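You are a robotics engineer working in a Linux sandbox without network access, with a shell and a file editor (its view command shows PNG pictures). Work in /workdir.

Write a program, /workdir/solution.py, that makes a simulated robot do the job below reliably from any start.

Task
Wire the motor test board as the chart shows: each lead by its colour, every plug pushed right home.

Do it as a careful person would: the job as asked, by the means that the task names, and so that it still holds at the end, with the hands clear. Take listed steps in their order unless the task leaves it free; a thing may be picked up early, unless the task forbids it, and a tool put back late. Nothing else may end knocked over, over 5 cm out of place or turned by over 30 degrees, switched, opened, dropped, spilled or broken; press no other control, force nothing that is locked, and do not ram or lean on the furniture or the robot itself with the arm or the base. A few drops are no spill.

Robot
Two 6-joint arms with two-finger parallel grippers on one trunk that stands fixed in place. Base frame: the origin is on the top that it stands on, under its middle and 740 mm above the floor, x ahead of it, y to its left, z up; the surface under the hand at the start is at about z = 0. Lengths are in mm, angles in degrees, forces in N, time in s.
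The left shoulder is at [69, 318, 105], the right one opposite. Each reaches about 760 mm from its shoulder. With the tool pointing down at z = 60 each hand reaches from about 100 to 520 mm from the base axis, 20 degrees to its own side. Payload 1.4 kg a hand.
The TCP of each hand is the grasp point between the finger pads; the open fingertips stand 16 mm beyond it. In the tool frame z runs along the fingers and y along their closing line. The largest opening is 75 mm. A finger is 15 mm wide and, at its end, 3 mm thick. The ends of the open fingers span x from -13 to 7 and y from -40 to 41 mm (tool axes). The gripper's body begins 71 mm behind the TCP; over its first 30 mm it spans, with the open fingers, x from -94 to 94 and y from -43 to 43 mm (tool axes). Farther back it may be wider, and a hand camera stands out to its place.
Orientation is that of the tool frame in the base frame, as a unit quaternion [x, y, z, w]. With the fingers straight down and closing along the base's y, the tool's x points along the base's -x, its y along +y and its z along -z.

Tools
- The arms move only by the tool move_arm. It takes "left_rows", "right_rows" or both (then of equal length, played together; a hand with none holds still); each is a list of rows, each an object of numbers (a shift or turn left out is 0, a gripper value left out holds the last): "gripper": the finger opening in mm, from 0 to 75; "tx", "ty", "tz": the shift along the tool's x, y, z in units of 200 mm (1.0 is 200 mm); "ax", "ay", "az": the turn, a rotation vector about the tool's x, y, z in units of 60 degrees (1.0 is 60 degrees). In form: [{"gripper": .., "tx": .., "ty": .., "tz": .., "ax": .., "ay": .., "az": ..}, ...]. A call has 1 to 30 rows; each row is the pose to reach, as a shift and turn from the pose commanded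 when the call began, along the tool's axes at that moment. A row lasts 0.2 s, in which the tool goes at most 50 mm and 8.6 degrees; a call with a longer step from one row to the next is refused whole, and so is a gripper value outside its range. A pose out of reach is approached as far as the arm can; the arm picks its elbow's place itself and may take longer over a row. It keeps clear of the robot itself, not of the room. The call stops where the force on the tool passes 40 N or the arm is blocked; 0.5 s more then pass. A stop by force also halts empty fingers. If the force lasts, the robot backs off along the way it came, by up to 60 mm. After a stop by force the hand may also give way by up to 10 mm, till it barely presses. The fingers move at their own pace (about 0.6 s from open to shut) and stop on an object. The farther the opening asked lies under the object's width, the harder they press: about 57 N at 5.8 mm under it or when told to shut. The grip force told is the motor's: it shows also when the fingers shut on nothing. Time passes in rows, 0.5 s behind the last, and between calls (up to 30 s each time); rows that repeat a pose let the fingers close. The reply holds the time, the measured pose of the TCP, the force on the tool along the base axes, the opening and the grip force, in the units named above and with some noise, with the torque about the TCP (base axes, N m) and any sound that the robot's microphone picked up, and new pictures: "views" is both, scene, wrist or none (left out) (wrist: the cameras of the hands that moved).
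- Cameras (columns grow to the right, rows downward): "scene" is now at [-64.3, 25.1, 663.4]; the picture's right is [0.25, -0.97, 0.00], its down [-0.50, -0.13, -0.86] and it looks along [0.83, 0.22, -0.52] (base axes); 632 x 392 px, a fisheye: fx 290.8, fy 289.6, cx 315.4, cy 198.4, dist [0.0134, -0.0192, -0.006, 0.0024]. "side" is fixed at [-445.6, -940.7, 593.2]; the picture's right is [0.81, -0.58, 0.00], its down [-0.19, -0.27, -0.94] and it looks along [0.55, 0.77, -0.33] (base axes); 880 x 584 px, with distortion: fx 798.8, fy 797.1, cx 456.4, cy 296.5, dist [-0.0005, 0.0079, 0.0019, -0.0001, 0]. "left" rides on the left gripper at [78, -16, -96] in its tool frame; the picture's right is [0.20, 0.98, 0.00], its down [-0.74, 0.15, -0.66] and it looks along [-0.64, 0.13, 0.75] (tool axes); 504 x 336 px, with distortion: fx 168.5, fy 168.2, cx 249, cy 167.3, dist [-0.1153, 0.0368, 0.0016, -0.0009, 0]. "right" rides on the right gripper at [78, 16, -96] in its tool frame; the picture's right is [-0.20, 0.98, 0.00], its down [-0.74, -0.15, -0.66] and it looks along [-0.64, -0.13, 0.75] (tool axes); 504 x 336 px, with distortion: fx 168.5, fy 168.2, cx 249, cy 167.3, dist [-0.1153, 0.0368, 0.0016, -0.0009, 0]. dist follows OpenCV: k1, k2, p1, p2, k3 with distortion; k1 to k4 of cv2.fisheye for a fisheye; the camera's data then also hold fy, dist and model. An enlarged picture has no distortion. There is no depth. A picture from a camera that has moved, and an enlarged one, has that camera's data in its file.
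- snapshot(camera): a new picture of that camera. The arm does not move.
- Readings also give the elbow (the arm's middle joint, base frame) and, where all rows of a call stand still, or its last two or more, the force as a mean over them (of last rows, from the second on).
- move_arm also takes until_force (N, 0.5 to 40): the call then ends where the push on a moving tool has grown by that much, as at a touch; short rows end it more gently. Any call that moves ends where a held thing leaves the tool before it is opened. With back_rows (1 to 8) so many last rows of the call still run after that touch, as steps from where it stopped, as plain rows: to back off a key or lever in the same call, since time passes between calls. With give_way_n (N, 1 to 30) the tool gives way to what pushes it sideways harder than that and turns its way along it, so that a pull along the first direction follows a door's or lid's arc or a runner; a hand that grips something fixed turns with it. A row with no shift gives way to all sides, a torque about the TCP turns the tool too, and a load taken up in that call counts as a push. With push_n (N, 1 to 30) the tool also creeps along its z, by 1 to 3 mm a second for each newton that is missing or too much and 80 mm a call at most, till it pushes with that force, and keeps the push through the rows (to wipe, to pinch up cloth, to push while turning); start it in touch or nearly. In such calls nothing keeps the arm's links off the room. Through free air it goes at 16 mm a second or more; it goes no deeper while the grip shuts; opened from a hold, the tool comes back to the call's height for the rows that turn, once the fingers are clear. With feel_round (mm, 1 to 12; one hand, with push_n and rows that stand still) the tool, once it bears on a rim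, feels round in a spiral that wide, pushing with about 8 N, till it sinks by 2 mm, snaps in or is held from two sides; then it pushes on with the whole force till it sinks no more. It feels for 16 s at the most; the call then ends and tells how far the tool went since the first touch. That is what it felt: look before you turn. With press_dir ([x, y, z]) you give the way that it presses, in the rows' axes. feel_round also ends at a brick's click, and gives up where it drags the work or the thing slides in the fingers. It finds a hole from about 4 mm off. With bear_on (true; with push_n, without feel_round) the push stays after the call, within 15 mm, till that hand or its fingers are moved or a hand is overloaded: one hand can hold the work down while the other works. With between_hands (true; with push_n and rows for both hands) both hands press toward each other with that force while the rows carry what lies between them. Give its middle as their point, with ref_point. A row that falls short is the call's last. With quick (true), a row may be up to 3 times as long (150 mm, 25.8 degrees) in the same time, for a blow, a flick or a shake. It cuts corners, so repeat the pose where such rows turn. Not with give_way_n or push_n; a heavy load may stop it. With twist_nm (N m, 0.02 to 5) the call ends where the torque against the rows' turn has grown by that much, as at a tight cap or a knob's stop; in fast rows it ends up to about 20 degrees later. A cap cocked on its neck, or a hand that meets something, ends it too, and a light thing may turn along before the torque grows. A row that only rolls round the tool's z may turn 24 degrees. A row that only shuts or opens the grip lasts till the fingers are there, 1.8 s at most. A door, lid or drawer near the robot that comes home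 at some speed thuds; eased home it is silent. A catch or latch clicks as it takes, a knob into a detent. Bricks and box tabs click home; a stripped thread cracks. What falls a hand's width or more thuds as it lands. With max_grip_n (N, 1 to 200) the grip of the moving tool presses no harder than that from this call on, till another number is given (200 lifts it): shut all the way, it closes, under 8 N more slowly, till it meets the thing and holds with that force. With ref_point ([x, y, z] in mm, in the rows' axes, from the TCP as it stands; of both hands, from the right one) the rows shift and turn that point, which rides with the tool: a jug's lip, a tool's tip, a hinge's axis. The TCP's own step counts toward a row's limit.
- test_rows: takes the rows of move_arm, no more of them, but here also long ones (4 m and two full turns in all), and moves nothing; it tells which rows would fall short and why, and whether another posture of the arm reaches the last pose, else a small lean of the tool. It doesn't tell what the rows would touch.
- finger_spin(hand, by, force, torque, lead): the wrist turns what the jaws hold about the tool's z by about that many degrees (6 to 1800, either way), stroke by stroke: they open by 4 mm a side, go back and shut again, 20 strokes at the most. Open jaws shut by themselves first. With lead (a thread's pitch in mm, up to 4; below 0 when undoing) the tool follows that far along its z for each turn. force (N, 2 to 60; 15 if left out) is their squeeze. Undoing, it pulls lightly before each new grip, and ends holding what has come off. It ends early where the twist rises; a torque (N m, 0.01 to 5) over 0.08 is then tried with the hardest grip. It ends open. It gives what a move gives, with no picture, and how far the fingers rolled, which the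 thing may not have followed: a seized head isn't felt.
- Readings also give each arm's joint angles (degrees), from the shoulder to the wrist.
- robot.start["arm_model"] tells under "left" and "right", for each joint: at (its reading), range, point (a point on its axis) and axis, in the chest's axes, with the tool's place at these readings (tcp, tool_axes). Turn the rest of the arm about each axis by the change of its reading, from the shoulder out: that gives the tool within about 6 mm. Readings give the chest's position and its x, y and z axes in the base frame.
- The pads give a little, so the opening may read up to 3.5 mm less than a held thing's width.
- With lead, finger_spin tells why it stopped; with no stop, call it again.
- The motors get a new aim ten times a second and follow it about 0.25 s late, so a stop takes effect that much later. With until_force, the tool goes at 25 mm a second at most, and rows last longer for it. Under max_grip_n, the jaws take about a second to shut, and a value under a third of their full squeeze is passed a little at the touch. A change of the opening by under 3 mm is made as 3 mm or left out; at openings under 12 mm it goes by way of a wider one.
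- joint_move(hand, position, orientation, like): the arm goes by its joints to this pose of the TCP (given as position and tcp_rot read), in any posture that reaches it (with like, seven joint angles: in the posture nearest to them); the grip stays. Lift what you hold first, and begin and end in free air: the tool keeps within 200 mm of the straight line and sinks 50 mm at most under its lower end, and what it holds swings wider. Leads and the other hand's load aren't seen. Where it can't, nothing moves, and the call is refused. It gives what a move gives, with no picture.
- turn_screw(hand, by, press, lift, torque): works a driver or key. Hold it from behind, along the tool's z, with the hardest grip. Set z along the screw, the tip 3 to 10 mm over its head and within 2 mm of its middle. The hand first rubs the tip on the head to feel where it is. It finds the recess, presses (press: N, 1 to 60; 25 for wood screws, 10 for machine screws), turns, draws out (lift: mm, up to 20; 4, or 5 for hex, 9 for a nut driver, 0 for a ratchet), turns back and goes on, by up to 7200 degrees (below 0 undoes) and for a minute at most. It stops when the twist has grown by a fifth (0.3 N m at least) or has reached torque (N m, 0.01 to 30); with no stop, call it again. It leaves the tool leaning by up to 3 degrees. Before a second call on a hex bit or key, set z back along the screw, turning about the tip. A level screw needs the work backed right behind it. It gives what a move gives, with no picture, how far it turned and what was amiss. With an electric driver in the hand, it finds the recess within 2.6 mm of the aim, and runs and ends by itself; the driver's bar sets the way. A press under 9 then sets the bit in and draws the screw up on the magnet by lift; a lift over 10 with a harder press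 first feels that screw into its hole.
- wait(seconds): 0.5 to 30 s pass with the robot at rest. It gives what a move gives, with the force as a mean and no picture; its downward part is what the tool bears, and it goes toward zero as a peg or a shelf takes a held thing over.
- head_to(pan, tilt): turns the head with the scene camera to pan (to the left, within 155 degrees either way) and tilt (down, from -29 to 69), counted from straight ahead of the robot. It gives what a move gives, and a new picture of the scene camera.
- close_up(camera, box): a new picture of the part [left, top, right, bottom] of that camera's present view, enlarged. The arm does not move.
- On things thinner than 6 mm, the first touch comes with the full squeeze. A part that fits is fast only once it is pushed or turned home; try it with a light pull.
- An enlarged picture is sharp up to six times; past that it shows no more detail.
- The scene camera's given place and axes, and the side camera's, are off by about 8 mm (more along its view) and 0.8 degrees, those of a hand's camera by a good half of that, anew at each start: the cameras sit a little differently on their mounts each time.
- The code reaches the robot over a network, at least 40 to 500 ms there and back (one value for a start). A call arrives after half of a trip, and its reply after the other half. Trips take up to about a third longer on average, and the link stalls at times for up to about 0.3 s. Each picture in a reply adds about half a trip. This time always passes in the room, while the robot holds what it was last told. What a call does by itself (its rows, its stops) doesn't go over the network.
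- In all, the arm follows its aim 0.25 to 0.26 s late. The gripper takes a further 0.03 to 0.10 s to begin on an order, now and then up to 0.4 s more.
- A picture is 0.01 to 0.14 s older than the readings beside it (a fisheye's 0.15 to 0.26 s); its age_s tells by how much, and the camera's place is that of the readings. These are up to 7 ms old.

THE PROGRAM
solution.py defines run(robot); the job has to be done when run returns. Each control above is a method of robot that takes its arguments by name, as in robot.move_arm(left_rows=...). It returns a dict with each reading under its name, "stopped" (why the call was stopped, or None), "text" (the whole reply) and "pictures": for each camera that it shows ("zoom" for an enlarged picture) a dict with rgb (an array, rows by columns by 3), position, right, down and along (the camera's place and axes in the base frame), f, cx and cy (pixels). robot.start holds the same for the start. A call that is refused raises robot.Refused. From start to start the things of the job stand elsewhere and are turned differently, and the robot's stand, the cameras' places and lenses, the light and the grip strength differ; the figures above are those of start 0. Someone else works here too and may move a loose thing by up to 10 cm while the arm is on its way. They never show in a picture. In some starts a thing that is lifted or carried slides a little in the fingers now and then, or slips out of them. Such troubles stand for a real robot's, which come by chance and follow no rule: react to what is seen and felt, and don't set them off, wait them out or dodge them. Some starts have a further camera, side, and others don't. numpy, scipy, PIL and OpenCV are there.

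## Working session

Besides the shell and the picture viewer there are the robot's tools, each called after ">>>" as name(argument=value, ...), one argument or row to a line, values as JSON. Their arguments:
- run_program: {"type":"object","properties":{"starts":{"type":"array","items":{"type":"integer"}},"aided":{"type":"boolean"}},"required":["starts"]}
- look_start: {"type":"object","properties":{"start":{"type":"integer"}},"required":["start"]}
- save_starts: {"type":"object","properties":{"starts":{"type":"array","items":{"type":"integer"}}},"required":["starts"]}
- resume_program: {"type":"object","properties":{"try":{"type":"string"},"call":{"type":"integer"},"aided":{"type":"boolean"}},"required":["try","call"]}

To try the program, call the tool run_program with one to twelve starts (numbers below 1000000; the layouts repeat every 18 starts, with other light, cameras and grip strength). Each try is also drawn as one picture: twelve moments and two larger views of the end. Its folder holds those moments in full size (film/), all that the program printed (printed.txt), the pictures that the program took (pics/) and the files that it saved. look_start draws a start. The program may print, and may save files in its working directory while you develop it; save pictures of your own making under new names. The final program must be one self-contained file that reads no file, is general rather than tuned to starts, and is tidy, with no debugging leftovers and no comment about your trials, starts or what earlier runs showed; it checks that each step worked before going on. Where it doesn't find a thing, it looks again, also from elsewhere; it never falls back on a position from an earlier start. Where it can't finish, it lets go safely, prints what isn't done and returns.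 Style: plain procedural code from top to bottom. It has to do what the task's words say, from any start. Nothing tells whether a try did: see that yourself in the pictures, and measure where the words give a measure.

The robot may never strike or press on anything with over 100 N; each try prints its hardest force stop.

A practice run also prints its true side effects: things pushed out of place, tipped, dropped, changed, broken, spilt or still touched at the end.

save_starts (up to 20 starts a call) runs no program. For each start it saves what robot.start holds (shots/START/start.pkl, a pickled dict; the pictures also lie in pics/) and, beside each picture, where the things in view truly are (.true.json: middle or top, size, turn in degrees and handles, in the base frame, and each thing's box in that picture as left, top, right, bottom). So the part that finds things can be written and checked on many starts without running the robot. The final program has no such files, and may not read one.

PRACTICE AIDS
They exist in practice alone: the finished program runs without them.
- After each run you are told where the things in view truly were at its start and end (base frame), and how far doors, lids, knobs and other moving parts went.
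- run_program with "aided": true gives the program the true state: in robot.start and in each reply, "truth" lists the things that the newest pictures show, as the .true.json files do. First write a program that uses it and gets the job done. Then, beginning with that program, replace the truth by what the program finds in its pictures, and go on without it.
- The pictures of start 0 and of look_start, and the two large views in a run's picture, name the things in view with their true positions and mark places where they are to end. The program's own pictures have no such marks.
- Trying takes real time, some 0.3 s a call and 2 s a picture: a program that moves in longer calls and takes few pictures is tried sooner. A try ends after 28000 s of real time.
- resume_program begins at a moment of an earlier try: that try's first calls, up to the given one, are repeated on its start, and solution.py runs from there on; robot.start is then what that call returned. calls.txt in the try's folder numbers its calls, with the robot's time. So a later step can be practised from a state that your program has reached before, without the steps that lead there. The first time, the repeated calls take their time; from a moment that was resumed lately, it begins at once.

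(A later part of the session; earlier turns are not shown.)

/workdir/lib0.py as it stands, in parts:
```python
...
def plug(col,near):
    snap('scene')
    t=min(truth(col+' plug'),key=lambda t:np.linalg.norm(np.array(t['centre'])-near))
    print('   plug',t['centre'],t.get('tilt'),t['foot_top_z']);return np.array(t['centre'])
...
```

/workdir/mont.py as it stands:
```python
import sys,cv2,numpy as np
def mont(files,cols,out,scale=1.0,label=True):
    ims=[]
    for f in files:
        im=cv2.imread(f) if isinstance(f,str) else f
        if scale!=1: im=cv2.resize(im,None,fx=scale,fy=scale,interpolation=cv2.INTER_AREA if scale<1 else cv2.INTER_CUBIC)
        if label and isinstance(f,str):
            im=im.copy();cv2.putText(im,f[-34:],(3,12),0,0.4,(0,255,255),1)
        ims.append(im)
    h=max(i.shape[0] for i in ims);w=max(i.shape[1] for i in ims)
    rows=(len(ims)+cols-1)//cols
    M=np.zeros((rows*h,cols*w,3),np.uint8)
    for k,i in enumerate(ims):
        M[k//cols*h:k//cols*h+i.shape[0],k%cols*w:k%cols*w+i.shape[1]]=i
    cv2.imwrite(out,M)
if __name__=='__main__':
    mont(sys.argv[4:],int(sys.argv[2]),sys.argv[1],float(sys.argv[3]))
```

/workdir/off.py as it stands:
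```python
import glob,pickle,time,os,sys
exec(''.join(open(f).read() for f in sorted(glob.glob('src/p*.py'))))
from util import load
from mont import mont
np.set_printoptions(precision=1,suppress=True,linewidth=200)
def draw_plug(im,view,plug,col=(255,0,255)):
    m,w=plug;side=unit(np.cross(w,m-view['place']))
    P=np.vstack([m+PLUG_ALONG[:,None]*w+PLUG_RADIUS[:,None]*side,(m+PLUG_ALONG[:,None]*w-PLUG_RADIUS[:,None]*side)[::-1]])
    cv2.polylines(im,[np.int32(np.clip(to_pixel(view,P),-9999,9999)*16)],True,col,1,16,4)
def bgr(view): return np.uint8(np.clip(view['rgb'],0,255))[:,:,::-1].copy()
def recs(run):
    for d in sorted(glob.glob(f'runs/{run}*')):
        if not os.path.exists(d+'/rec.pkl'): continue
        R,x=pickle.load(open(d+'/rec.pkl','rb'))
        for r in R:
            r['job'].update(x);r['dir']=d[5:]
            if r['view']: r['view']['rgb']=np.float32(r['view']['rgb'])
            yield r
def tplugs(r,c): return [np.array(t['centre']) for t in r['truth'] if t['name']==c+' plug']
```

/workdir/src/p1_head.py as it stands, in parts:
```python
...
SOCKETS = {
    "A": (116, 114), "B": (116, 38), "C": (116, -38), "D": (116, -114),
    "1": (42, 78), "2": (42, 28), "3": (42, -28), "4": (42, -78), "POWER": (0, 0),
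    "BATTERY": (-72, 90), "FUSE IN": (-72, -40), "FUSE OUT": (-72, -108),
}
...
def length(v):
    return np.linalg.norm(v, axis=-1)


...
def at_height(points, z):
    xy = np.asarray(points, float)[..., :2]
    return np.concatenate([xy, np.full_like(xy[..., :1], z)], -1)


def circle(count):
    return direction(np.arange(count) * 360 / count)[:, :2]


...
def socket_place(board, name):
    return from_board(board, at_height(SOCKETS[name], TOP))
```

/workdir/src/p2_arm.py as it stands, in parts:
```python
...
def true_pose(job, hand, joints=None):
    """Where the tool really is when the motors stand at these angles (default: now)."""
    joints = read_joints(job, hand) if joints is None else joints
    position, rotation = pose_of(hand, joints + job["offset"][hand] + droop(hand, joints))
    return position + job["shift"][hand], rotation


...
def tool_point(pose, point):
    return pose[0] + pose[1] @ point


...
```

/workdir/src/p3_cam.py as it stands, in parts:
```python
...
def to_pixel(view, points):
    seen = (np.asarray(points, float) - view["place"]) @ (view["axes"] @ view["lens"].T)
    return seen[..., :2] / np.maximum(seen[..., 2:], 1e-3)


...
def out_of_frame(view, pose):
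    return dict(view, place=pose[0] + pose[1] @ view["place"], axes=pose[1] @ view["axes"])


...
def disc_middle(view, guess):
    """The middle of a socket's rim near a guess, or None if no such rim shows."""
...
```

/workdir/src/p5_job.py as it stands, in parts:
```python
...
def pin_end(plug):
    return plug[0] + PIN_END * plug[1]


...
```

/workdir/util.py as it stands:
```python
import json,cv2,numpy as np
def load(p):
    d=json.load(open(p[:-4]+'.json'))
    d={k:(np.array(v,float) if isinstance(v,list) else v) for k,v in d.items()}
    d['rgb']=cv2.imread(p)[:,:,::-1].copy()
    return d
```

```bash
cd /workdir && for s in 2 ; do echo == $s; cut -c1-190 runs/024_start$s/log.txt | head -110; done
```

```text
== 2
[63 t92 r84] cal 8.7 [309.9  49.2  -5.7] ['left', 'right'] [1, 6, 6]
[63 t92 r85] cal 0.49 [309.8  49.   -5.8] [] [1, 6, 6]
[70 t101 r96] == yellow ['B', '2']
[72 t102 r100]   see 360 [([204, 485, 8], -109, 0.58), ([165, 499, 7], -111, 0.57)]
[74 t104 r103]   see 180 [([204, 484, 6], -113, 0.77), ([165, 498, 6], -114, 0.74)]
[76 t108 r107]   see 55 [([176, 522, 9], -115, 0.79), ([219, 507, 8], -114, 0.65)]
[78 t110 r110]   see 55 [([160, 505, 6], -117, 1.08), ([199, 490, 6], -116, 1.07)]
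[80 t112 r111]   see 55 [([183, 538, 6], -112, 0.53)]
[82 t114 r113]   see 55 []
[86 t119 r117] == yellow ['B', '2']
[89 t123 r123]   see 180 [([203, 484, 6], -113, 0.77), ([165, 498, 6], -114, 0.74)]
[91 t128 r127]   see 55 [([182, 534, 7], -111, 0.5)]
[95 t132 r131] == yellow ['B', '2']
[98 t137 r137]   see 180 [([203, 484, 7], -113, 0.77), ([164, 498, 6], -114, 0.74)]
[100 t142 r141]   see 55 [([208, 499, 7], -118, 0.84), ([167, 515, 7], -120, 0.83)]
[102 t144 r143]   see 55 [([199, 488, 6], -116, 1.05), ([161, 504, 6], -118, 1.04)]
[104 t145 r145]   see 55 [([159, 504, 6], -117, 1.03), ([198, 490, 6], -116, 1.02)]
[113 t155 r153] == yellow ['B', '2']
[116 t160 r158]   see 180 [([204, 484, 7], -113, 0.76), ([164, 498, 6], -114, 0.75)]
[118 t165 r161]   see 55 [([199, 489, 6], -117, 1.03), ([160, 503, 6], -117, 1.02)]
[129 t176 r168] == yellow ['B', '2']
[132 t181 r173]   see 180 [([164, 498, 6], -114, 0.75), ([199, 485, 7], -113, 0.75)]
[134 t185 r177]   see 55 [([195, 488, 6], -116, 1.03), ([161, 502, 6], -118, 1.01)]
[142 t194 r184]  picked left [-6.  0. 11.] 115 10.4
[146 t204 r205]  put down [100 320   6]
[147 t205 r206] == yellow ['B', '2']
[151 t214 r213]   see 180 [([149, 369, 6], 94, 0.52), ([95, 317, 6], 106, 0.48)]
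[153 t221 r220]   see 55 [([147, 374, 6], 96, 0.92), ([94, 323, 6], 102, 0.68)]
[158 t226 r240]  picked left [-6.8  0.   6.9] 66 10.5
[162 t234 r255]   hang [array([ 16.7,   2.3, -12.2]), array([  82.6,    2. , -215.2])] 40.24374168689193
[164 t235 r258]   hang [array([  70.8,   -6. , -217.2])]
[166 t236 r261]   hang [array([  65.1,  -10.5, -218.2])]
[167 t241 r268]  laid [-14 140  18]
[169 t244 r274]   held [-4.4  0.1  8.1] 64.9 exp 65.9 0.49 10.5 [([81, 32, 58], 45), ([-12, 123, 21], 70)]
[179 t255 r294]   swung at [59 30 22] -6
[182 t257 r298]   held [-4.6  0.   8.1] 35.1 exp 22.4 0.46 10.5 [([68, 35, 55], 15), ([-11, 123, 21], 70)]
[193 t268 r322]   swung at [59 30 22] -6
[196 t270 r327]   held [-4.8  0.   7.9] 27.4 exp 20.6 0.45 10.5 [([68, 35, 54], 7), ([-11, 124, 21], 70)]
[200 t274 r337]   held [-4.9  0.1  7.9] 27.4 exp 27.4 0.48 10.5 [([123, 27, 53], 0), ([29, 124, 21], 70)]
[200 t274 r337]   touch az -31 hinge [-4.8  0.   7.7] socket off [0. 0. 0.]
[202 t277 r343]   down [-1.4 -0.3 -0.4]
[202 t277 r343]   push False [-1.4 -0.3 -0.4] []
[211 t285 r360]   down [-2.8  1.  -0.1]
[211 t285 r360]   push False [-2.8  1.  -0.1] []
[214 t288 r366]   down [ 0.8 -0.4 -0.2]
[214 t288 r366]   push False [ 0.8 -0.4 -0.2] []
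[218 t291 r372]   held [-4.8  0.1  7.7] 28.1 exp 27.4 0.49 10.5 [([132, 42, 53], 1), ([30, 124, 21], 70)]
[218 t291 r372]   touch az -31 hinge [-4.9  0.1  7.8] socket off [0. 0. 0.]
[222 t295 r379]   down [ 1.5 -0.9 -0.3]
[222 t295 r379]   push False [ 1.5 -0.9 -0.3] []
[229 t301 r389]   down [ 1.1  0.2 -0.1]
[229 t301 r389]   push False [ 1.1  0.2 -0.1] []
[234 t305 r397]   down [ 0.6 -1.3 -0.7]
[234 t305 r397]   push False [ 0.6 -1.3 -0.7] []
[238 t308 r404]   held [-5.2  0.1  7.6] 31.4 exp 28.1 0.45 10.5 [([124, 29, 53], 2), ([32, 125, 21], 70)]
[238 t308 r404]   touch az -31 hinge [-5.4  0.1  8.1] socket off [0. 0. 0.]
[241 t312 r409]   down [ 0.7 -0.3 -0.3]
[241 t312 r409]   push False [ 0.7 -0.3 -0.3] []
[250 t319 r424]   down [-2.   0.7 -0.2]
[250 t319 r424]   push False [-2.   0.7 -0.2] []
[259 t327 r441]   down [-1.5  2.3 -1.8]
[263 t333 r452]   push True [-1.3  2.2 -8. ] ['snap']
[267 t337 r456] == yellow ['2']
[270 t342 r461]   see 180 [([28, 120, 18], 134, 0.57)]
[272 t347 r465]   see 55 [([25, 122, 20], 119, 0.75)]
[280 t356 r474]  picked left [-8.7  0.  12. ] 87 10.0
[282 t359 r481]   held [-8.2  0.2 12.2] 82.3 exp 86.8 0.48 10.0 [([122, 38, 46], 3), ([85, 33, 61], 44)]
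[293 t372 r503]   swung at [59 30 22] -6
[296 t374 r507]   held [-10.7   0.7  10.7] 20.3 exp 7.8 0.42 9.9 [([123, 39, 46], 3), ([63, 36, 56], 2)]
[300 t378 r516]   held [-10.7   0.8  10.7] 20.2 exp 20.3 0.48 9.9 [([123, 39, 46], 3), ([46, 20, 53], 1)]
[300 t378 r516]   touch az -38 hinge [-10.3   0.7  10.1] socket off [-1.1 -0.9  0. ]
[309 t385 r533]   down [-0.7 -0.8 -0.3]
[309 t385 r533]   push False [-0.7 -0.8 -0.3] []
[317 t392 r548]   down [ 1.1 -1.1  0.2]
[317 t392 r548]   push False [ 1.1 -1.1  0.2] []
[321 t396 r555]   down [ 0.5 -0.8 -2. ]
[324 t400 r565]   push True [ 1.4  0.7 -9.3] ['snap']
[328 t404 r571] == green ['C', '3']
[331 t410 r577]   see 360 []
[333 t412 r579]   see 360 []
[335 t414 r582]   see 360 [([190, -408, 6], 109, 0.9), ([152, -426, 6], 109, 0.89)]
[337 t415 r585]   see 180 [([150, -422, 7], 111, 0.95), ([188, -405, 7], 112, 0.94)]
[339 t419 r588]   see 55 [([191, -411, 6], 109, 1.06), ([153, -429, 6], 109, 1.06)]
[344 t424 r593]  picked right [-6.5  0.   9.4] 69 10.7
[348 t432 r605]   hang [array([ 11.7,  -1.6, -12.7]), array([  68.9,  -14.3, -223.7])] 37.246313339079705
[350 t434 r607]   hang [array([  67.1,  -11.6, -223.7])]
[352 t435 r609]   hang [array([  67.1,  -11.6, -223.7])]
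[353 t440 r616]  laid [  29 -141   18]
[355 t442 r621]   held [-7.5  1.5  8.9] 67.9 exp 69.0 0.51 10.7 [([83, -28, 61], 48), ([46, -128, 20], 71)]
[364 t453 r638]   swung at [ 59 -30  22] -6
[367 t455 r642]   held [-7.8  1.3  8.7] 27.8 exp 20.7 0.46 10.5 [([64, -34, 54], 6), ([46, -121, 18], 85)]
[371 t460 r653]   held [-7.8  1.3  8.7] 27.7 exp 27.8 0.48 10.5 [([117, -27, 53], 1), ([47, -122, 21], 69)]
[371 t460 r653]   touch az 40 hinge [-7.   1.5  7. ] socket off [-1.1 -1.7  0. ]
[380 t468 r667]   down [ 0.5  2.1 -1.1]
[385 t475 r681]   push True [-0.9  0.8 -8.2] ['snap']
[389 t480 r686] == green ['3']
[392 t486 r692]   see 180 [([64, -110, 18], -147, 0.9)]
[394 t492 r695]   see 55 [([65, -113, 18], -142, 1.04)]
[408 t505 r706] == green ['3']
[411 t511 r710]   see 180 [([64, -111, 18], -147, 0.94)]
[413 t516 r713]   see 55 [([65, -112, 18], -141, 1.07)]
[424 t528 r723] == green ['3']
[427 t534 r727]   see 180 [([64, -111, 18], -147, 0.94)]
[429 t539 r731]   see 55 [([64, -112, 18], -141, 1.08)]
[441 t551 r742] == green ['3']
[444 t557 r747]   see 180 [([64, -111, 18], -147, 0.94)]
[446 t562 r750]   see 55 [([65, -111, 18], -141, 1.07)]
[458 t575 r762] == green ['3']
[461 t581 r766]   see 180 [([64, -111, 18], -146, 0.94)]
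[463 t586 r770]   see 55 [([65, -112, 18], -141, 1.08)]
```

```bash
cd /workdir && for s in 6 9 ; do echo == $s; cut -c1-170 runs/024_start$s/log.txt | grep -v "down \[" | grep -v "hang" | head -62; done
```

```text
== 6
[64 t107 r95] cal 0.51 [324.9 -68.3   0.9] ['left', 'right'] [1, 6, 6]
[71 t117 r108] == yellow ['B', '2']
[73 t118 r111]   see 360 [([140, 539, 7], -94, 0.71), ([181, 531, 7], -94, 0.64)]
[75 t120 r114]   see 180 [([140, 538, 6], -96, 0.8), ([181, 530, 6], -97, 0.8)]
[77 t125 r119]   see 55 [([173, 528, 6], -99, 1.09), ([134, 536, 6], -99, 1.08)]
[83 t132 r126]  picked left [-5.8  0.   8. ] 84 10.5
[92 t150 r160]  laid [ 10 144  18]
[94 t154 r166]   held [-4.8 -0.7  8.5] 83.8 exp 84.4 0.41 10.5 [([78, 33, 56], 55), ([23, 138, 20], 76)]
[104 t168 r189]   swung at [59 30 22] 1
[107 t170 r195]   held [-4.9 -0.5  8.4] 30.8 exp 15.3 0.49 10.5 [([56, 37, 54], 11), ([30, 132, 18], 85)]
[116 t182 r216]   swung at [59 30 22] 1
[119 t185 r222]   held [-5.4 -0.4  8.2] 31.0 exp 21.8 0.5 10.5 [([62, 37, 53], 11), ([32, 129, 18], 85)]
[131 t198 r247]   swung at [59 30 22] 1
[134 t201 r253]   held [-6.2 -0.3  7.8] 32.0 exp 22.2 0.5 10.3 [([61, 37, 53], 12), ([33, 126, 17], 89)]
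[143 t212 r273]   swung at [59 30 22] 1
[146 t215 r279]   held [-6.8 -0.6  7.4] 29.4 exp 20.4 0.5 10.1 [([60, 36, 53], 9), ([34, 125, 18], 85)]
[154 t224 r301]   swung at [59 30 22] 1
[160 t235 r318] == yellow ['B', '2']
[163 t240 r324]   see 180 [([66, 212, 6], -114, 0.9), ([67, 261, 6], -138, 0.49)]
[165 t245 r327]   see 55 [([63, 211, 6], -115, 1.09)]
[170 t251 r338]  picked left [-7.   0.   6.2] 64 10.5
[179 t270 r368]  laid [ 10 144  18]
[181 t273 r374]   held [-6.5 -0.2  6.4] 61.4 exp 64.4 0.48 10.5 [([41, 149, 18], 85), ([73, 34, 56], 45)]
[191 t286 r392]   swung at [59 30 22] 1
[194 t289 r397]   held [-6.8 -0.3  6.2] 30.1 exp 20.7 0.51 10.1 [([34, 137, 20], 76), ([59, 36, 53], 10)]
[204 t301 r415]   swung at [59 30 22] 1
[207 t303 r420]   held [-7.1 -0.2  6.1] 30.3 exp 20.8 0.48 10.1 [([34, 137, 20], 76), ([59, 36, 54], 10)]
[218 t316 r439]   swung at [59 30 22] 1
[221 t319 r444]   held [-7.7 -0.2  5.7] 30.2 exp 19.7 0.47 10.1 [([34, 136, 20], 76), ([59, 34, 54], 9)]
[231 t330 r459]   swung at [59 30 22] 1
[234 t333 r464]   held [-8.  -0.1  5.5] 30.3 exp 21.6 0.46 10.1 [([34, 136, 20], 77), ([58, 36, 55], 9)]
[246 t347 r485]   swung at [59 30 22] 1
[252 t358 r501] == yellow ['B', '2']
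[255 t363 r505]   see 180 [([51, 179, 18], -45, 1.05), ([41, 246, 6], -49, 0.83)]
[258 t372 r511]   see 55 [([52, 178, 18], -52, 0.89)]
[264 t380 r518]  picked right [-6.6  0.  12.6] 90 9.9
[273 t397 r550]  laid [ 10 144  18]
[275 t400 r556]   held [-9.   0.1 11.5] 93.3 exp 89.6 0.51 9.9 [([74, 33, 61], 65), ([41, 199, 11], 66)]
[283 t411 r572]   swung at [59 30 22] 1
[286 t413 r577]   held [-10.8  -0.7  10.5] 18.2 exp 18.2 0.32 10.1 [([47, 33, 63], 78), ([49, 199, 11], 67)]
[290 t419 r587]   held [-11.2  -1.4  10.3] 20.2 exp 18.2 0.33 10.1 [([99, 46, 51], 81), ([55, 199, 11], 66)]
[290 t419 r587]   touch az 36 hinge [-8.3 -0.5  5.1] socket off [0. 0. 0.]
[298 t430 r603]   push False [ -3.4  -2.5 -19.1] []
[307 t443 r618]   push False [-10.1  -6.8 -19.8] []
[321 t460 r640]   push False [-10.7  -5.4 -19.8] []
[324 t463 r644]   held [-9.6 -1.2  4.4] 19.3 exp 20.2 0.27 10.1 [([112, 33, 52], 88), ([57, 198, 11], 65)]
[324 t463 r644]   touch az 36 hinge [-7.5 -0.6  0.7] socket off [ 0.3 -1.8  0. ]
[333 t475 r657]   push False [ -5.3  -4.7 -15.8] []
[347 t492 r675]   push False [ -9.   -6.  -15.9] []
[356 t504 r689]   push False [ -6.   -3.3 -15.4] []
[359 t507 r694]   held [-6.5 -0.6  1.3] 20.6 exp 19.3 0.29 10.1 [([105, 46, 47], 88), ([57, 198, 11], 66)]
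[359 t507 r694]   touch az 36 hinge [-3.6  0.2 -3.9] socket off [0. 0. 0.]
[369 t520 r709]   push False [ -5.6  -1.5 -12.2] []
[378 t532 r724]   push False [ -4.4  -2.5 -12.3] []
[391 t548 r745]   push False [ -6.5  -4.4 -12.4] []
[398 t563 r765] == yellow ['B', '2']
[401 t568 r770]   see 180 [([88, -239, 8], 168, 0.88), ([78, -89, 18], -138, 0.53), ([59, -89, 36], -142, 0.43)]
[403 t573 r773]   see 55 [([88, -240, 7], 166, 0.89)]
[408 t580 r779]  picked right [-7.7  0.  10.3] 96 10.5
[417 t597 r806]  laid [ 10 144  18]
[419 t599 r810]   held [-1.3  0.1 13.5] 124.1 exp 95.6 0.38 10.5 [([72, 33, 59], 25), ([-29, 123, 20], 72)]
[433 t619 r843]   swung at [59 30 22] 1
== 9
[64 t98 r87] cal 0.56 [333.5 -10.8  -1.1] ['left', 'right'] [1, 6, 6]
[71 t106 r99] == yellow ['B', '2']
[73 t107 r102]   see 360 [([173, 416, 6], -89, 0.83), ([132, 417, 6], -91, 0.75)]
[75 t108 r105]   see 180 [([172, 416, 6], -90, 0.9), ([131, 417, 6], -91, 0.85)]
[77 t112 r108]   see 55 [([130, 422, 6], -94, 1.07), ([170, 421, 6], -92, 1.07)]
[82 t118 r115]  picked left [-5.7  0.   6.4] 75 10.4
[91 t135 r149]  laid [-63  22  18]
[93 t138 r156]   held [-5.9 -0.1  6.3] 68.3 exp 74.6 0.47 10.1 [([84, 25, 54], 54), ([-39, 5, 21], 71)]
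[104 t150 r176]   swung at [59 30 22] -1
[107 t152 r180]   held [-6.4 -0.3  6. ] 33.1 exp 18.0 0.51 9.9 [([66, 32, 53], 13), ([-39, 1, 21], 71)]
[117 t163 r200]   swung at [59 30 22] -1
[120 t165 r206]   held [-7.  -0.2  5.7] 33.3 exp 20.7 0.53 9.9 [([67, 32, 53], 13), ([-39, 2, 21], 71)]
[130 t175 r225]   swung at [59 30 22] -1
[133 t177 r231]   held [-7.  -0.2  5.7] 33.0 exp 21.8 0.53 9.9 [([68, 31, 53], 13), ([-39, 2, 21], 70)]
[144 t188 r251]   swung at [59 30 22] -1
[147 t191 r257]   held [-7.  -0.2  5.7] 32.7 exp 22.6 0.54 9.9 [([69, 32, 53], 12), ([-39, 4, 21], 70)]
[158 t201 r279]   swung at [59 30 22] -1
[164 t213 r302] == yellow ['B', '2']
[167 t218 r308]   see 180 [([14, 144, 18], -99, 1.02), ([45, 248, 6], 179, 0.97)]
[169 t222 r313]   see 55 [([14, 148, 18], -103, 1.05)]
[174 t228 r319]  picked left [-6.5  0.   6.3] 65 10.7
[184 t246 r352]  laid [-63  22  18]
[186 t249 r358]   held [-6.1  0.1  6.5] 58.9 exp 64.9 0.53 10.7 [([-26, 8, 21], 72), ([80, 26, 57], 47)]
[197 t261 r376]   swung at [59 30 22] -1
[200 t263 r381]   held [-7.2 -0.3  5.9] 30.4 exp 14.1 0.47 10.4 [([-28, 8, 19], 79), ([64, 31, 53], 10)]
[206 t270 r393]   swung at [59 30 22] -1
[209 t272 r397]   held [-7.9 -0.3  5.5] 30.3 exp 22.0 0.52 9.9 [([-29, 8, 19], 81), ([69, 30, 53], 10)]
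[218 t281 r414]   swung at [59 30 22] -1
[221 t284 r420]   held [-8.2 -0.4  5.3] 30.8 exp 22.0 0.5 9.9 [([-29, 8, 19], 82), ([69, 31, 53], 10)]
[230 t293 r442]   swung at [59 30 22] -1
[233 t295 r447]   held [-8.7 -0.3  5.1] 31.4 exp 21.7 0.5 9.9 [([-29, 8, 18], 83), ([69, 32, 53], 12)]
[241 t304 r464]   swung at [59 30 22] -1
[247 t316 r485] == yellow ['B', '2']
[250 t321 r490]   see 180 [([44, 249, 6], -120, 0.84), ([-13, 150, 18], -9, 0.57)]
[252 t325 r492]   see 55 [([41, 253, 6], -117, 1.04)]
[257 t331 r499]  picked left [-6.8 -0.   6.2] 64 10.1
[266 t347 r531]  laid [-63  22  18]
[268 t350 r538]   held [-7.  -0.1  6.1] 58.2 exp 64.3 0.56 10.1 [([-27, -33, 19], 78), ([79, 26, 59], 36)]
[280 t362 r564]   swung at [59 30 22] -1
[283 t364 r569]   held [-8.  -0.   5.5] 33.3 exp 20.4 0.45 9.9 [([-30, -32, 19], 78), ([66, 32, 55], 12)]
[297 t377 r593]   swung at [59 30 22] -1
[300 t380 r599]   held [-8.1 -0.   5.5] 31.3 exp 21.4 0.49 9.9 [([-31, -32, 19], 78), ([65, 32, 53], 10)]
[312 t391 r618]   swung at [59 30 22] -1
[315 t393 r623]   held [-8.5 -0.   5.2] 31.9 exp 22.5 0.5 9.9 [([-31, -32, 19], 78), ([66, 32, 54], 11)]
[326 t404 r643]   swung at [59 30 22] -1
[329 t407 r648]   held [-8.5 -0.   5.2] 31.8 exp 22.8 0.53 9.9 [([-31, -32, 19], 79), ([66, 32, 53], 11)]
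[341 t418 r665]   swung at [59 30 22] -1
[347 t430 r684] == yellow ['B', '2']
[350 t434 r688]   see 180 [([39, 249, 7], -131, 0.8), ([-18, 143, 18], -14, 0.58)]
[352 t438 r690]   see 55 [([37, 253, 7], -126, 0.98)]
[358 t445 r697]  picked left [-5.   0.   6.9] 72 9.9
[367 t461 r722]  laid [-63  22  18]
[369 t464 r728]   held [-4.9  0.1  6.9] 53.2 exp 72.3 0.5 9.9 [([-25, 29, 20], 74), ([82, 26, 55], 31)]
[381 t478 r753]   swung at [59 30 22] -1
[384 t480 r757]   held [-5.5  0.1  6.6] 30.6 exp 20.4 0.48 9.9 [([-27, 29, 20], 75), ([64, 31, 54], 9)]
[396 t491 r777]   swung at [59 30 22] -1
[399 t494 r781]   held [-5.5  0.1  6.6] 30.6 exp 22.8 0.48 9.9 [([-28, 29, 19], 79), ([65, 31, 54], 9)]
[409 t504 r796]   swung at [59 30 22] -1
[412 t506 r800]   held [-6.   0.   6.3] 30.7 exp 22.6 0.44 9.9 [([-28, 29, 19], 81), ([65, 31, 55], 10)]
[423 t518 r817]   swung at [59 30 22] -1
[426 t520 r821]   held [-6.2  0.2  6.2] 30.8 exp 22.7 0.43 9.9 [([-29, 29, 19], 81), ([66, 32, 55], 9)]
[439 t532 r842]   swung at [59 30 22] -1
```

```bash
cd /workdir && cat tcal.py | head -40; ls runs/024_start0/pics | head -50; cat last.py
```

```text
exec(open('off.py').read())
def report(job,s,t):
    for cam,seen in s.items():
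        out=[]
        for view,found,joints in seen:
            model=remounted(view,job['mount'][cam]) if cam=='scene' else dict(hand_camera(job,cam,true_pose(job,cam,joints)),lens=view['lens'])
            P=from_board(job['board'],at_height([SOCKETS[n] for n in found],TOP))
            e=on_level(model,np.array(list(found.values())),TOP)-P
            out.append(f"{e.mean(0)[:2]}{length(e-e.mean(0)).max():.1f}")
        print('  ',cam,job['mount'][cam],*out, (to_pixel(remounted(t[cam][0],job['mount'][cam]),fingertips(t[cam][1]))-t[cam][2]).ravel() if cam in t else '')
if __name__=='__main__':
  for d in sorted(glob.glob('runs/021*')):
    job,s,t=pickle.load(open(d+'/sight.pkl','rb'))
    print(d,solve_calibration(job,s,t),job['board']);report(job,s,t)
    out=[]
    for r in recs(d[5:]):
      if r['kind']=='head' and r['radius']==150:
        for c in HUES:
            T=tplugs(r,c)
            if T and min(length(t-r['near']) for t in T)<5:
                P=find_plugs(r['job'],r['view'],c,r['near'],100)
                out+=[(c,min((p[0]-t for t in T),key=length)) for p,q in P[:1]]
    print(out)
000_left.json
000_left.png
000_right.json
000_right.png
000_scene.json
000_scene.png
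000_side.json
000_side.png
001_scene.json
001_scene.png
002_zoom.json
002_zoom.png
008_scene.json
008_scene.png
009_zoom.json
009_zoom.png
010_scene.json
010_scene.png
011_zoom.json
011_zoom.png
012_scene.json
012_scene.png
013_zoom.json
013_zoom.png
014_scene.json
014_scene.png
015_zoom.json
015_zoom.png
019_zoom.json
019_zoom.png
022_zoom.json
022_zoom.png
026_zoom.json
026_zoom.png
030_zoom.json
030_zoom.png
033_zoom.json
033_zoom.png
037_zoom.json
037_zoom.png
041_zoom.json
041_zoom.png
043_zoom.json
043_zoom.png
049_zoom.json
049_zoom.png
052_zoom.json
052_zoom.png
056_zoom.json
056_zoom.png
import cv2,glob,sys,os
from mont import mont
# last.py [run|-] cols height [indices or ranges of picture numbers]
a=sys.argv[1:]
d=sorted(glob.glob('runs/*'))[-1] if a[0]=='-' else glob.glob(f'runs/{int(a[0]):03d}_*')[0]
fs=[f for f in sorted(glob.glob(d+'/pics/*'+os.environ.get('K','zoom')+'.png')) if not os.path.basename(f).startswith('000')]
if a[3:]:
    want=[]
    for x in a[3:]:
        lo,_,hi=x.partition(':');want+=range(int(lo),int(hi or lo)+1)
    fs=[f for w in want for f in fs if int(os.path.basename(f).split('_')[0])==w]
H=int(a[2]);ims=[]
for f in fs:
    i=cv2.imread(f);s=min(H/i.shape[0],1.5*H/i.shape[1]);i=cv2.resize(i,None,fx=s,fy=s,interpolation=cv2.INTER_AREA if s<1 else cv2.INTER_CUBIC)
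    cv2.putText(i,os.path.basename(f)[:-4],(3,12),0,0.4,(0,255,255),1);ims.append(i)
mont(ims,int(a[1]),'v/a.png');print(d,len(ims))
```

```bash
cd /workdir && cat mont.py; for s in 0 2; do ls runs/024_start$s/pics | grep zoom.png | head -26 | tr '\n' ' '; echo; done; head -70 runs/024_start0/calls.txt | cut -c1-80 | tail -52
```

```text
import sys,cv2,numpy as np
def mont(files,cols,out,scale=1.0,label=True):
    ims=[]
    for f in files:
        im=cv2.imread(f) if isinstance(f,str) else f
        if scale!=1: im=cv2.resize(im,None,fx=scale,fy=scale,interpolation=cv2.INTER_AREA if scale<1 else cv2.INTER_CUBIC)
        if label and isinstance(f,str):
            im=im.copy();cv2.putText(im,f[-34:],(3,12),0,0.4,(0,255,255),1)
        ims.append(im)
    h=max(i.shape[0] for i in ims);w=max(i.shape[1] for i in ims)
    rows=(len(ims)+cols-1)//cols
    M=np.zeros((rows*h,cols*w,3),np.uint8)
    for k,i in enumerate(ims):
        M[k//cols*h:k//cols*h+i.shape[0],k%cols*w:k%cols*w+i.shape[1]]=i
    cv2.imwrite(out,M)
if __name__=='__main__':
    mont(sys.argv[4:],int(sys.argv[2]),sys.argv[1],float(sys.argv[3]))
002_zoom.png 009_zoom.png 011_zoom.png 013_zoom.png 015_zoom.png 019_zoom.png 022_zoom.png 026_zoom.png 030_zoom.png 033_zoom.png 037_zoom.png 041_zoom.png 043_zoom.png 049_zoom.png 052_zoom.png 056_zoom.png 059_zoom.png 063_zoom.png 066_zoom.png 069_zoom.png 074_zoom.png 076_zoom.png 078_zoom.png 081_zoom.png 083_zoom.png 085_zoom.png 
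002_zoom.png 009_zoom.png 011_zoom.png 013_zoom.png 015_zoom.png 019_zoom.png 022_zoom.png 026_zoom.png 029_zoom.png 033_zoom.png 036_zoom.png 040_zoom.png 043_zoom.png 050_zoom.png 054_zoom.png 057_zoom.png 061_zoom.png 064_zoom.png 068_zoom.png 071_zoom.png 074_zoom.png 078_zoom.png 080_zoom.png 082_zoom.png 085_zoom.png 087_zoom.png 
19 28.3 s wait
20 28.4 s close_up
21 31.2 s move_arm
22 32.3 s wait
23 32.4 s close_up
24 35.3 s move_arm
25 36.4 s wait
26 36.5 s close_up
27 39.1 s move_arm
28 40.2 s wait
29 40.3 s close_up
30 42.8 s move_arm
31 43.9 s wait
32 43.9 s close_up
33 47.4 s move_arm
34 48.2 s move_arm
35 48.3 s close_up
36 49.1 s move_arm
37 49.2 s close_up
38 53.3 s move_arm
39 58.6 s move_arm
40 59.7 s wait
41 59.8 s close_up
42 62.2 s move_arm
43 63.3 s wait
44 63.4 s close_up
45 65.4 s move_arm
46 66.5 s wait
47 66.6 s close_up
48 68.8 s move_arm
49 69.9 s wait
50 70.0 s close_up
51 72.2 s move_arm
52 73.3 s wait
53 73.4 s close_up
54 75.8 s move_arm
55 76.6 s move_arm
56 76.7 s close_up
57 77.6 s move_arm
58 77.7 s close_up
59 84.4 s move_arm
60 86.4 s move_arm
61 90.8 s head_to
62 91.0 s close_up
63 92.5 s head_to
64 92.7 s close_up
65 94.7 s head_to
66 94.9 s close_up
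67 96.2 s wait
68 97.4 s head_to
69 97.5 s close_up
70 98.8 s head_to
```

```bash
cd /workdir && python3 mont.py v/a.png 4 0.45 runs/024_start0/pics/{041,043,066,069}_zoom.png runs/024_start2/pics/{040,043,071,074}_zoom.png; python3 -c "
import cv2;print(cv2.imread('/workdir/runs/024_start0/pics/041_zoom.png').shape)"
```

```text
(332, 504, 3)
```

View /workdir/v/a.png

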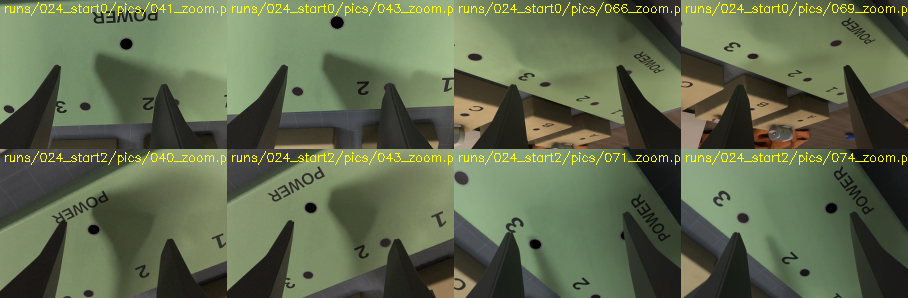

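```bash
cd /workdir && cat > t1.py <<'E'
exec(open('off.py').read())
ims=[bgr(r['view']) for r in recs('024') if r['kind']=='end']
print([i.shape for i in ims])
mont(ims,2,'v/a.png',1.0)
E
python3 t1.py
```

```text
[(632, 632, 3), (632, 632, 3), (632, 632, 3), (632, 632, 3)]
```

View /workdir/v/a.png

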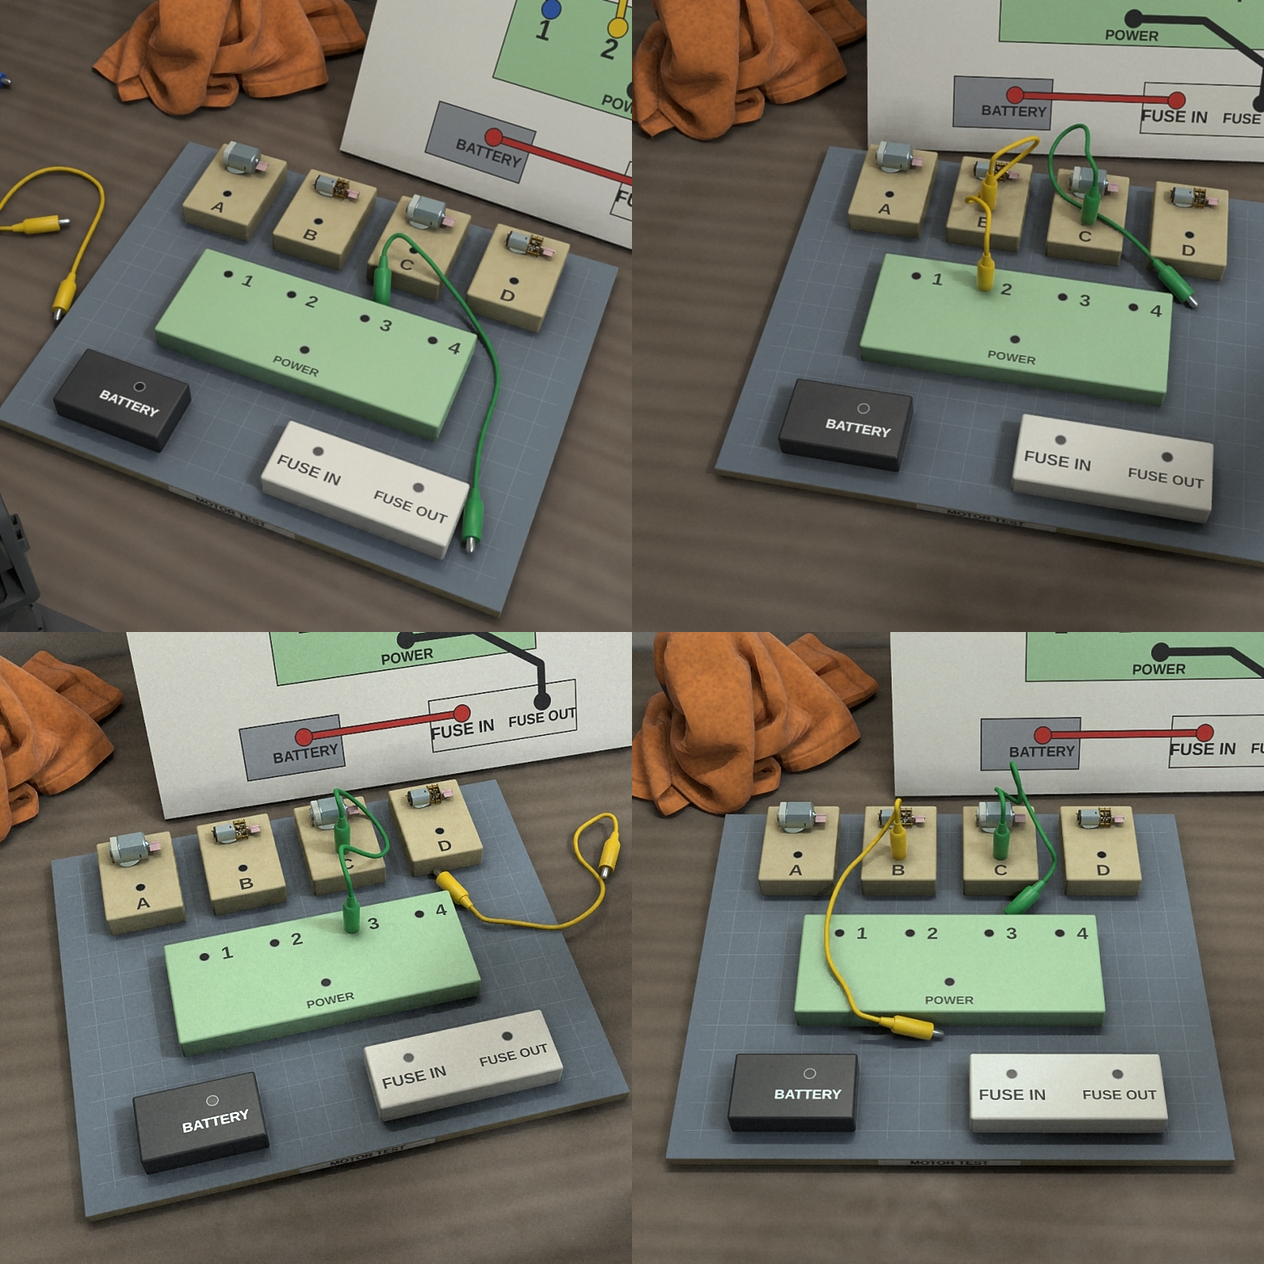

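```bash
cd /workdir
for s in 6 9 ; do echo == $s; cut -c1-130 runs/024_start$s/log.txt | tail -n +70| grep  "down \[\|touch\|push" | tail -22; done
cat > t1.py <<'E'
exec(open('off.py').read())
ims=[]
for r in recs('024'):
    if r['kind']=='held':
        j=r['job'];h=r['hand'];pose=true_pose(j,h);p=tool_point(pose,pin_end(r['held']))
        n=min(SOCKETS,key=lambda n:length(socket_place(j['board'],n)-p));s=socket_place(j['board'],n)
        if length(s-p)<14 and sum(1 for d,_ in ims if d==r['dir'])<4:
            v=out_of_frame(r['view'],pose);im=bgr(v)
            cv2.polylines(im,[np.int32(to_pixel(v,s+3.3*at_height(circle(24),0)))],True,(0,0,255),1)
            cv2.circle(im,np.int32(to_pixel(v,p)).tolist(),2,(255,0,255),-1)
            cv2.putText(im,f"{r['dir']} {r['n']} {n} {disc_middle(v,s) is not None}",(3,20),0,.7,(0,255,255),2)
            ims.append((r['dir'],im))
mont([i for _,i in ims],4,'v/a.png',.6)
E
python3 t1.py
```

```text
== 6
[760 t1108 r1494]   push False [ -6.6  -3.8 -17. ] []
[763 t1110 r1498]   touch az 27 hinge [ 0.1  0.7 -2.1] socket off [-0.1 -1.5  0. ]
[766 t1114 r1503]   down [-0.3 -0.5 -7. ]
[771 t1121 r1512]   push False [ -1.7  -2.4 -13.1] []
[778 t1129 r1521]   down [-1.2 -0.5 -6.8]
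[783 t1136 r1528]   push False [ -2.1  -3.  -14. ] []
[787 t1141 r1534]   down [-0.7  0.5 -6.4]
[792 t1148 r1540]   push False [ -0.8  -1.1 -14.1] []
[795 t1150 r1545]   touch az 27 hinge [ 3.1  1.8 -7.2] socket off [0. 0. 0.]
[802 t1159 r1556]   down [-0.8 -0.5 -5.3]
[807 t1166 r1565]   push False [ -2.5  -0.8 -10.6] []
[809 t1168 r1568]   down [-2.8 -1.9 -5.6]
[814 t1175 r1577]   push False [ -3.   -1.7 -10.6] []
[819 t1181 r1585]   down [ 1.6  1.1 -2.6]
[824 t1188 r1592]   push False [ -1.2   0.9 -11.1] []
[830 t1201 r1612]  put down [ 100 -250    6]
[871 t1262 r1715]   touch az 27 hinge [-10.3   0.5   5.5] socket off [-1.5 -1.8  0. ]
[878 t1270 r1731]   down [-0.4  0.2 -1.2]
[881 t1275 r1743]   push True [-0.4  0.1 -8.8] ['snap']
[916 t1323 r1822]   touch az 34 hinge [-8.7  0.2  2.9] socket off [-0.3  0.8  0. ]
[920 t1328 r1831]   down [ 0.7 -1.1 -1.7]
[923 t1332 r1839]   push True [-0.1  0.1 -8.9] ['snap']
== 9
[444 t542 r857]  put down [ 50 250   6]
[485 t598 r926]   touch az -35 hinge [-3.9 -0.1  4.6] socket off [0. 0. 0.]
[490 t603 r935]   down [-0.  -1.7 -0. ]
[490 t603 r935]   push False [-0.  -1.7 -0. ] []
[495 t608 r942]   down [ 0.1  1.  -0.1]
[495 t608 r942]   push False [ 0.1  1.  -0.1] []
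[497 t610 r946]   down [-2.4  0.8 -2.5]
[500 t614 r953]   push True [-2.8  0.1 -9. ] ['snap']
[638 t781 r1148]  put down [  50 -250    6]
[679 t837 r1247]   touch az 33 hinge [-6.5  0.3  9.1] socket off [-2.1 -1.2  0. ]
[683 t842 r1257]   down [-0.1 -0.2 -1.3]
[686 t846 r1270]   push True [-1.1  0.8 -9.2] ['snap']
```

View /workdir/v/a.png

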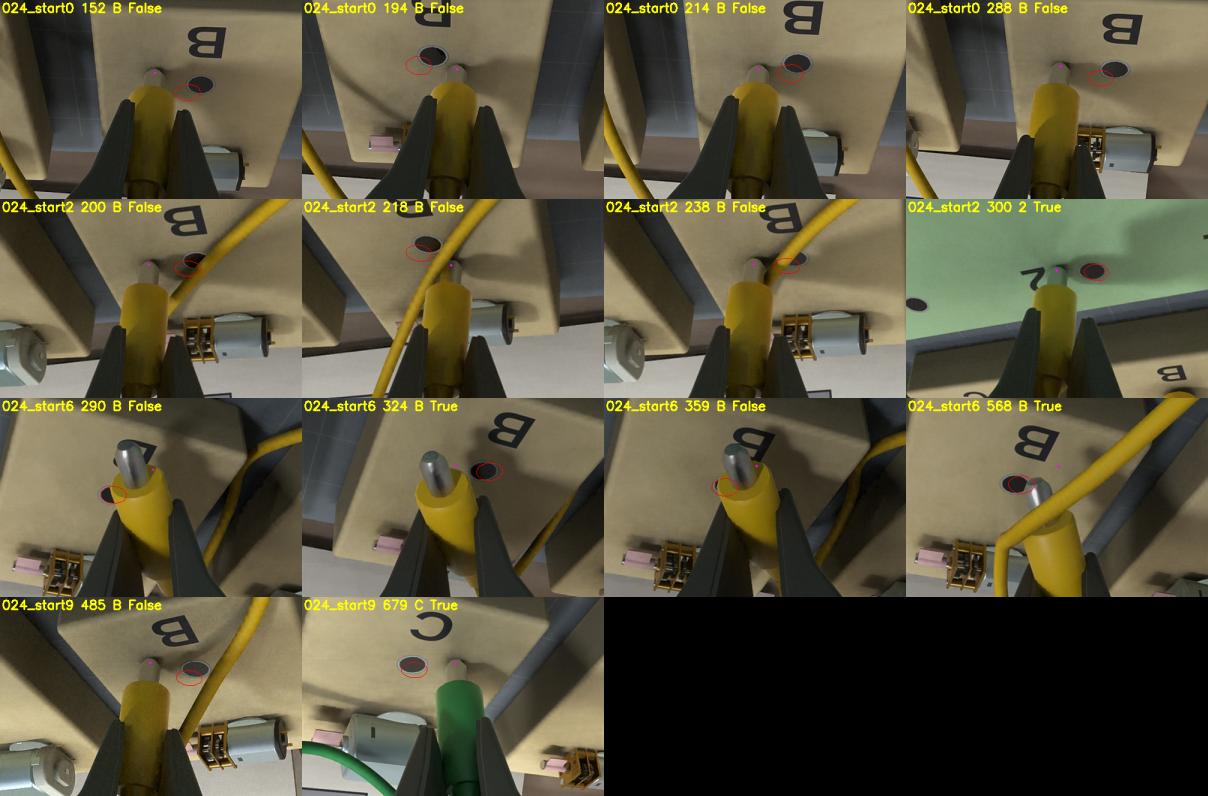

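```bash
cd /workdir && cat > t1.py <<'E'
exec(open('off.py').read())
for r in recs('024'):
    if r['kind']=='end':
        print(r['dir'])
        for t in r['truth']:
            if 'plug' in t['name'] and t['centre'][2]>35 or t['name'] in('socket B',): print('  ',{k:v for k,v in t.items() if k not in('box','boxes')})
print([t['name'] for t in r['truth']])
E
python3 t1.py; grep -v "stops so far" runs/024_start0/printed.txt | cut -c1-220| head -8; sed -n 62,100p runs/024_start6/log.txt | grep -v "down \[\|push\|hang\|touch" | cut -c1-150
```

```text
024_start0
024_start2
   {'name': 'yellow plug', 'centre': [446.0, 26.0, 46.0], 'size': [12.0, 12.0, 45.0], 'yaw': 142.0, 'tilt': 2, 'foot_top_z': [23.0, 68.0]}
   {'name': 'yellow plug', 'centre': [372.0, 23.0, 44.0], 'size': [12.0, 12.0, 45.0], 'yaw': -109.0, 'tilt': 1, 'foot_top_z': [22.0, 66.0]}
   {'name': 'green plug', 'centre': [440.0, -50.0, 45.0], 'size': [12.0, 12.0, 45.0], 'yaw': 35.0, 'tilt': 4, 'foot_top_z': [23.0, 68.0]}
024_start6
   {'name': 'green plug', 'centre': [366.0, -92.0, 44.0], 'size': [12.0, 12.0, 45.0], 'yaw': 101.0, 'tilt': 1, 'foot_top_z': [22.0, 66.0]}
   {'name': 'green plug', 'centre': [440.0, -101.0, 44.0], 'size': [12.0, 12.0, 45.0], 'yaw': 8.0, 'tilt': 1, 'foot_top_z': [22.0, 66.0]}
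024_start9
   {'name': 'yellow plug', 'centre': [457.0, 24.0, 44.0], 'size': [12.0, 12.0, 45.0], 'yaw': -13.0, 'tilt': 0, 'foot_top_z': [22.0, 66.0]}
   {'name': 'green plug', 'centre': [456.0, -52.0, 44.0], 'size': [12.0, 12.0, 45.0], 'yaw': 10.0, 'tilt': 1, 'foot_top_z': [22.0, 66.0]}
['red lead', 'red plug', 'red plug', 'black lead', 'black plug', 'black plug', 'blue lead', 'blue plug', 'blue plug', 'yellow lead', 'yellow plug', 'yellow plug', 'green lead', 'green plug', 'green plug', 'white lead']
yellow lead: stopped in row 5 (left hand): the force on the tool passed its limit at 40 N (the readings are from after the stop) (hand on the robot's body); the commanded pose is now the measured one
yellow lead: the plug does not go into socket B
yellow lead: the plug does not go into socket B
yellow lead: the plug does not swing
yellow lead: the plug does not swing
yellow lead: the plug does not swing
yellow lead: the plug does not swing
green lead: the plug does not go into socket C
[359 t507 r694]   held [-6.5 -0.6  1.3] 20.6 exp 19.3 0.29 10.1 [([105, 46, 47], 88), ([57, 198, 11], 66)]
[398 t563 r765] == yellow ['B', '2']
[401 t568 r770]   see 180 [([88, -239, 8], 168, 0.88), ([78, -89, 18], -138, 0.53), ([59, -89, 36], -142, 0.43)]
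[403 t573 r773]   see 55 [([88, -240, 7], 166, 0.89)]
[408 t580 r779]  picked right [-7.7  0.  10.3] 96 10.5
[417 t597 r806]  laid [ 10 144  18]
[419 t599 r810]   held [-1.3  0.1 13.5] 124.1 exp 95.6 0.38 10.5 [([72, 33, 59], 25), ([-29, 123, 20], 72)]
[433 t619 r843]   swung at [59 30 22] 1
[436 t622 r848]   held [ 8.2  2.4 18. ] 30.8 exp 19.1 0.42 10.1 [([53, 29, 76], 40), ([-27, 126, 20], 73)]
[442 t634 r864] == yellow ['B', '2']
[445 t642 r870]   see 180 [([-185, 4, 6], -67, 1.0)]
[448 t650 r874]   see 55 [([-182, 7, 6], -68, 1.07)]
[453 t657 r879]  picked right [-7.6 -0.  10.6] 67 10.1
[462 t674 r901]  laid [ 10 144  18]
[464 t677 r905]   held [-8.1 -0.1 10.4] 62.1 exp 66.6 0.49 10.1 [([70, 33, 62], 43), ([18, 125, 21], 71)]
[475 t692 r922]   swung at [59 30 22] 1
[478 t694 r926]   held [ 1.7  0.1 15.8] 26.8 exp 14.4 0.44 10.1 [([55, 31, 58], 1), ([19, 125, 21], 71)]
```

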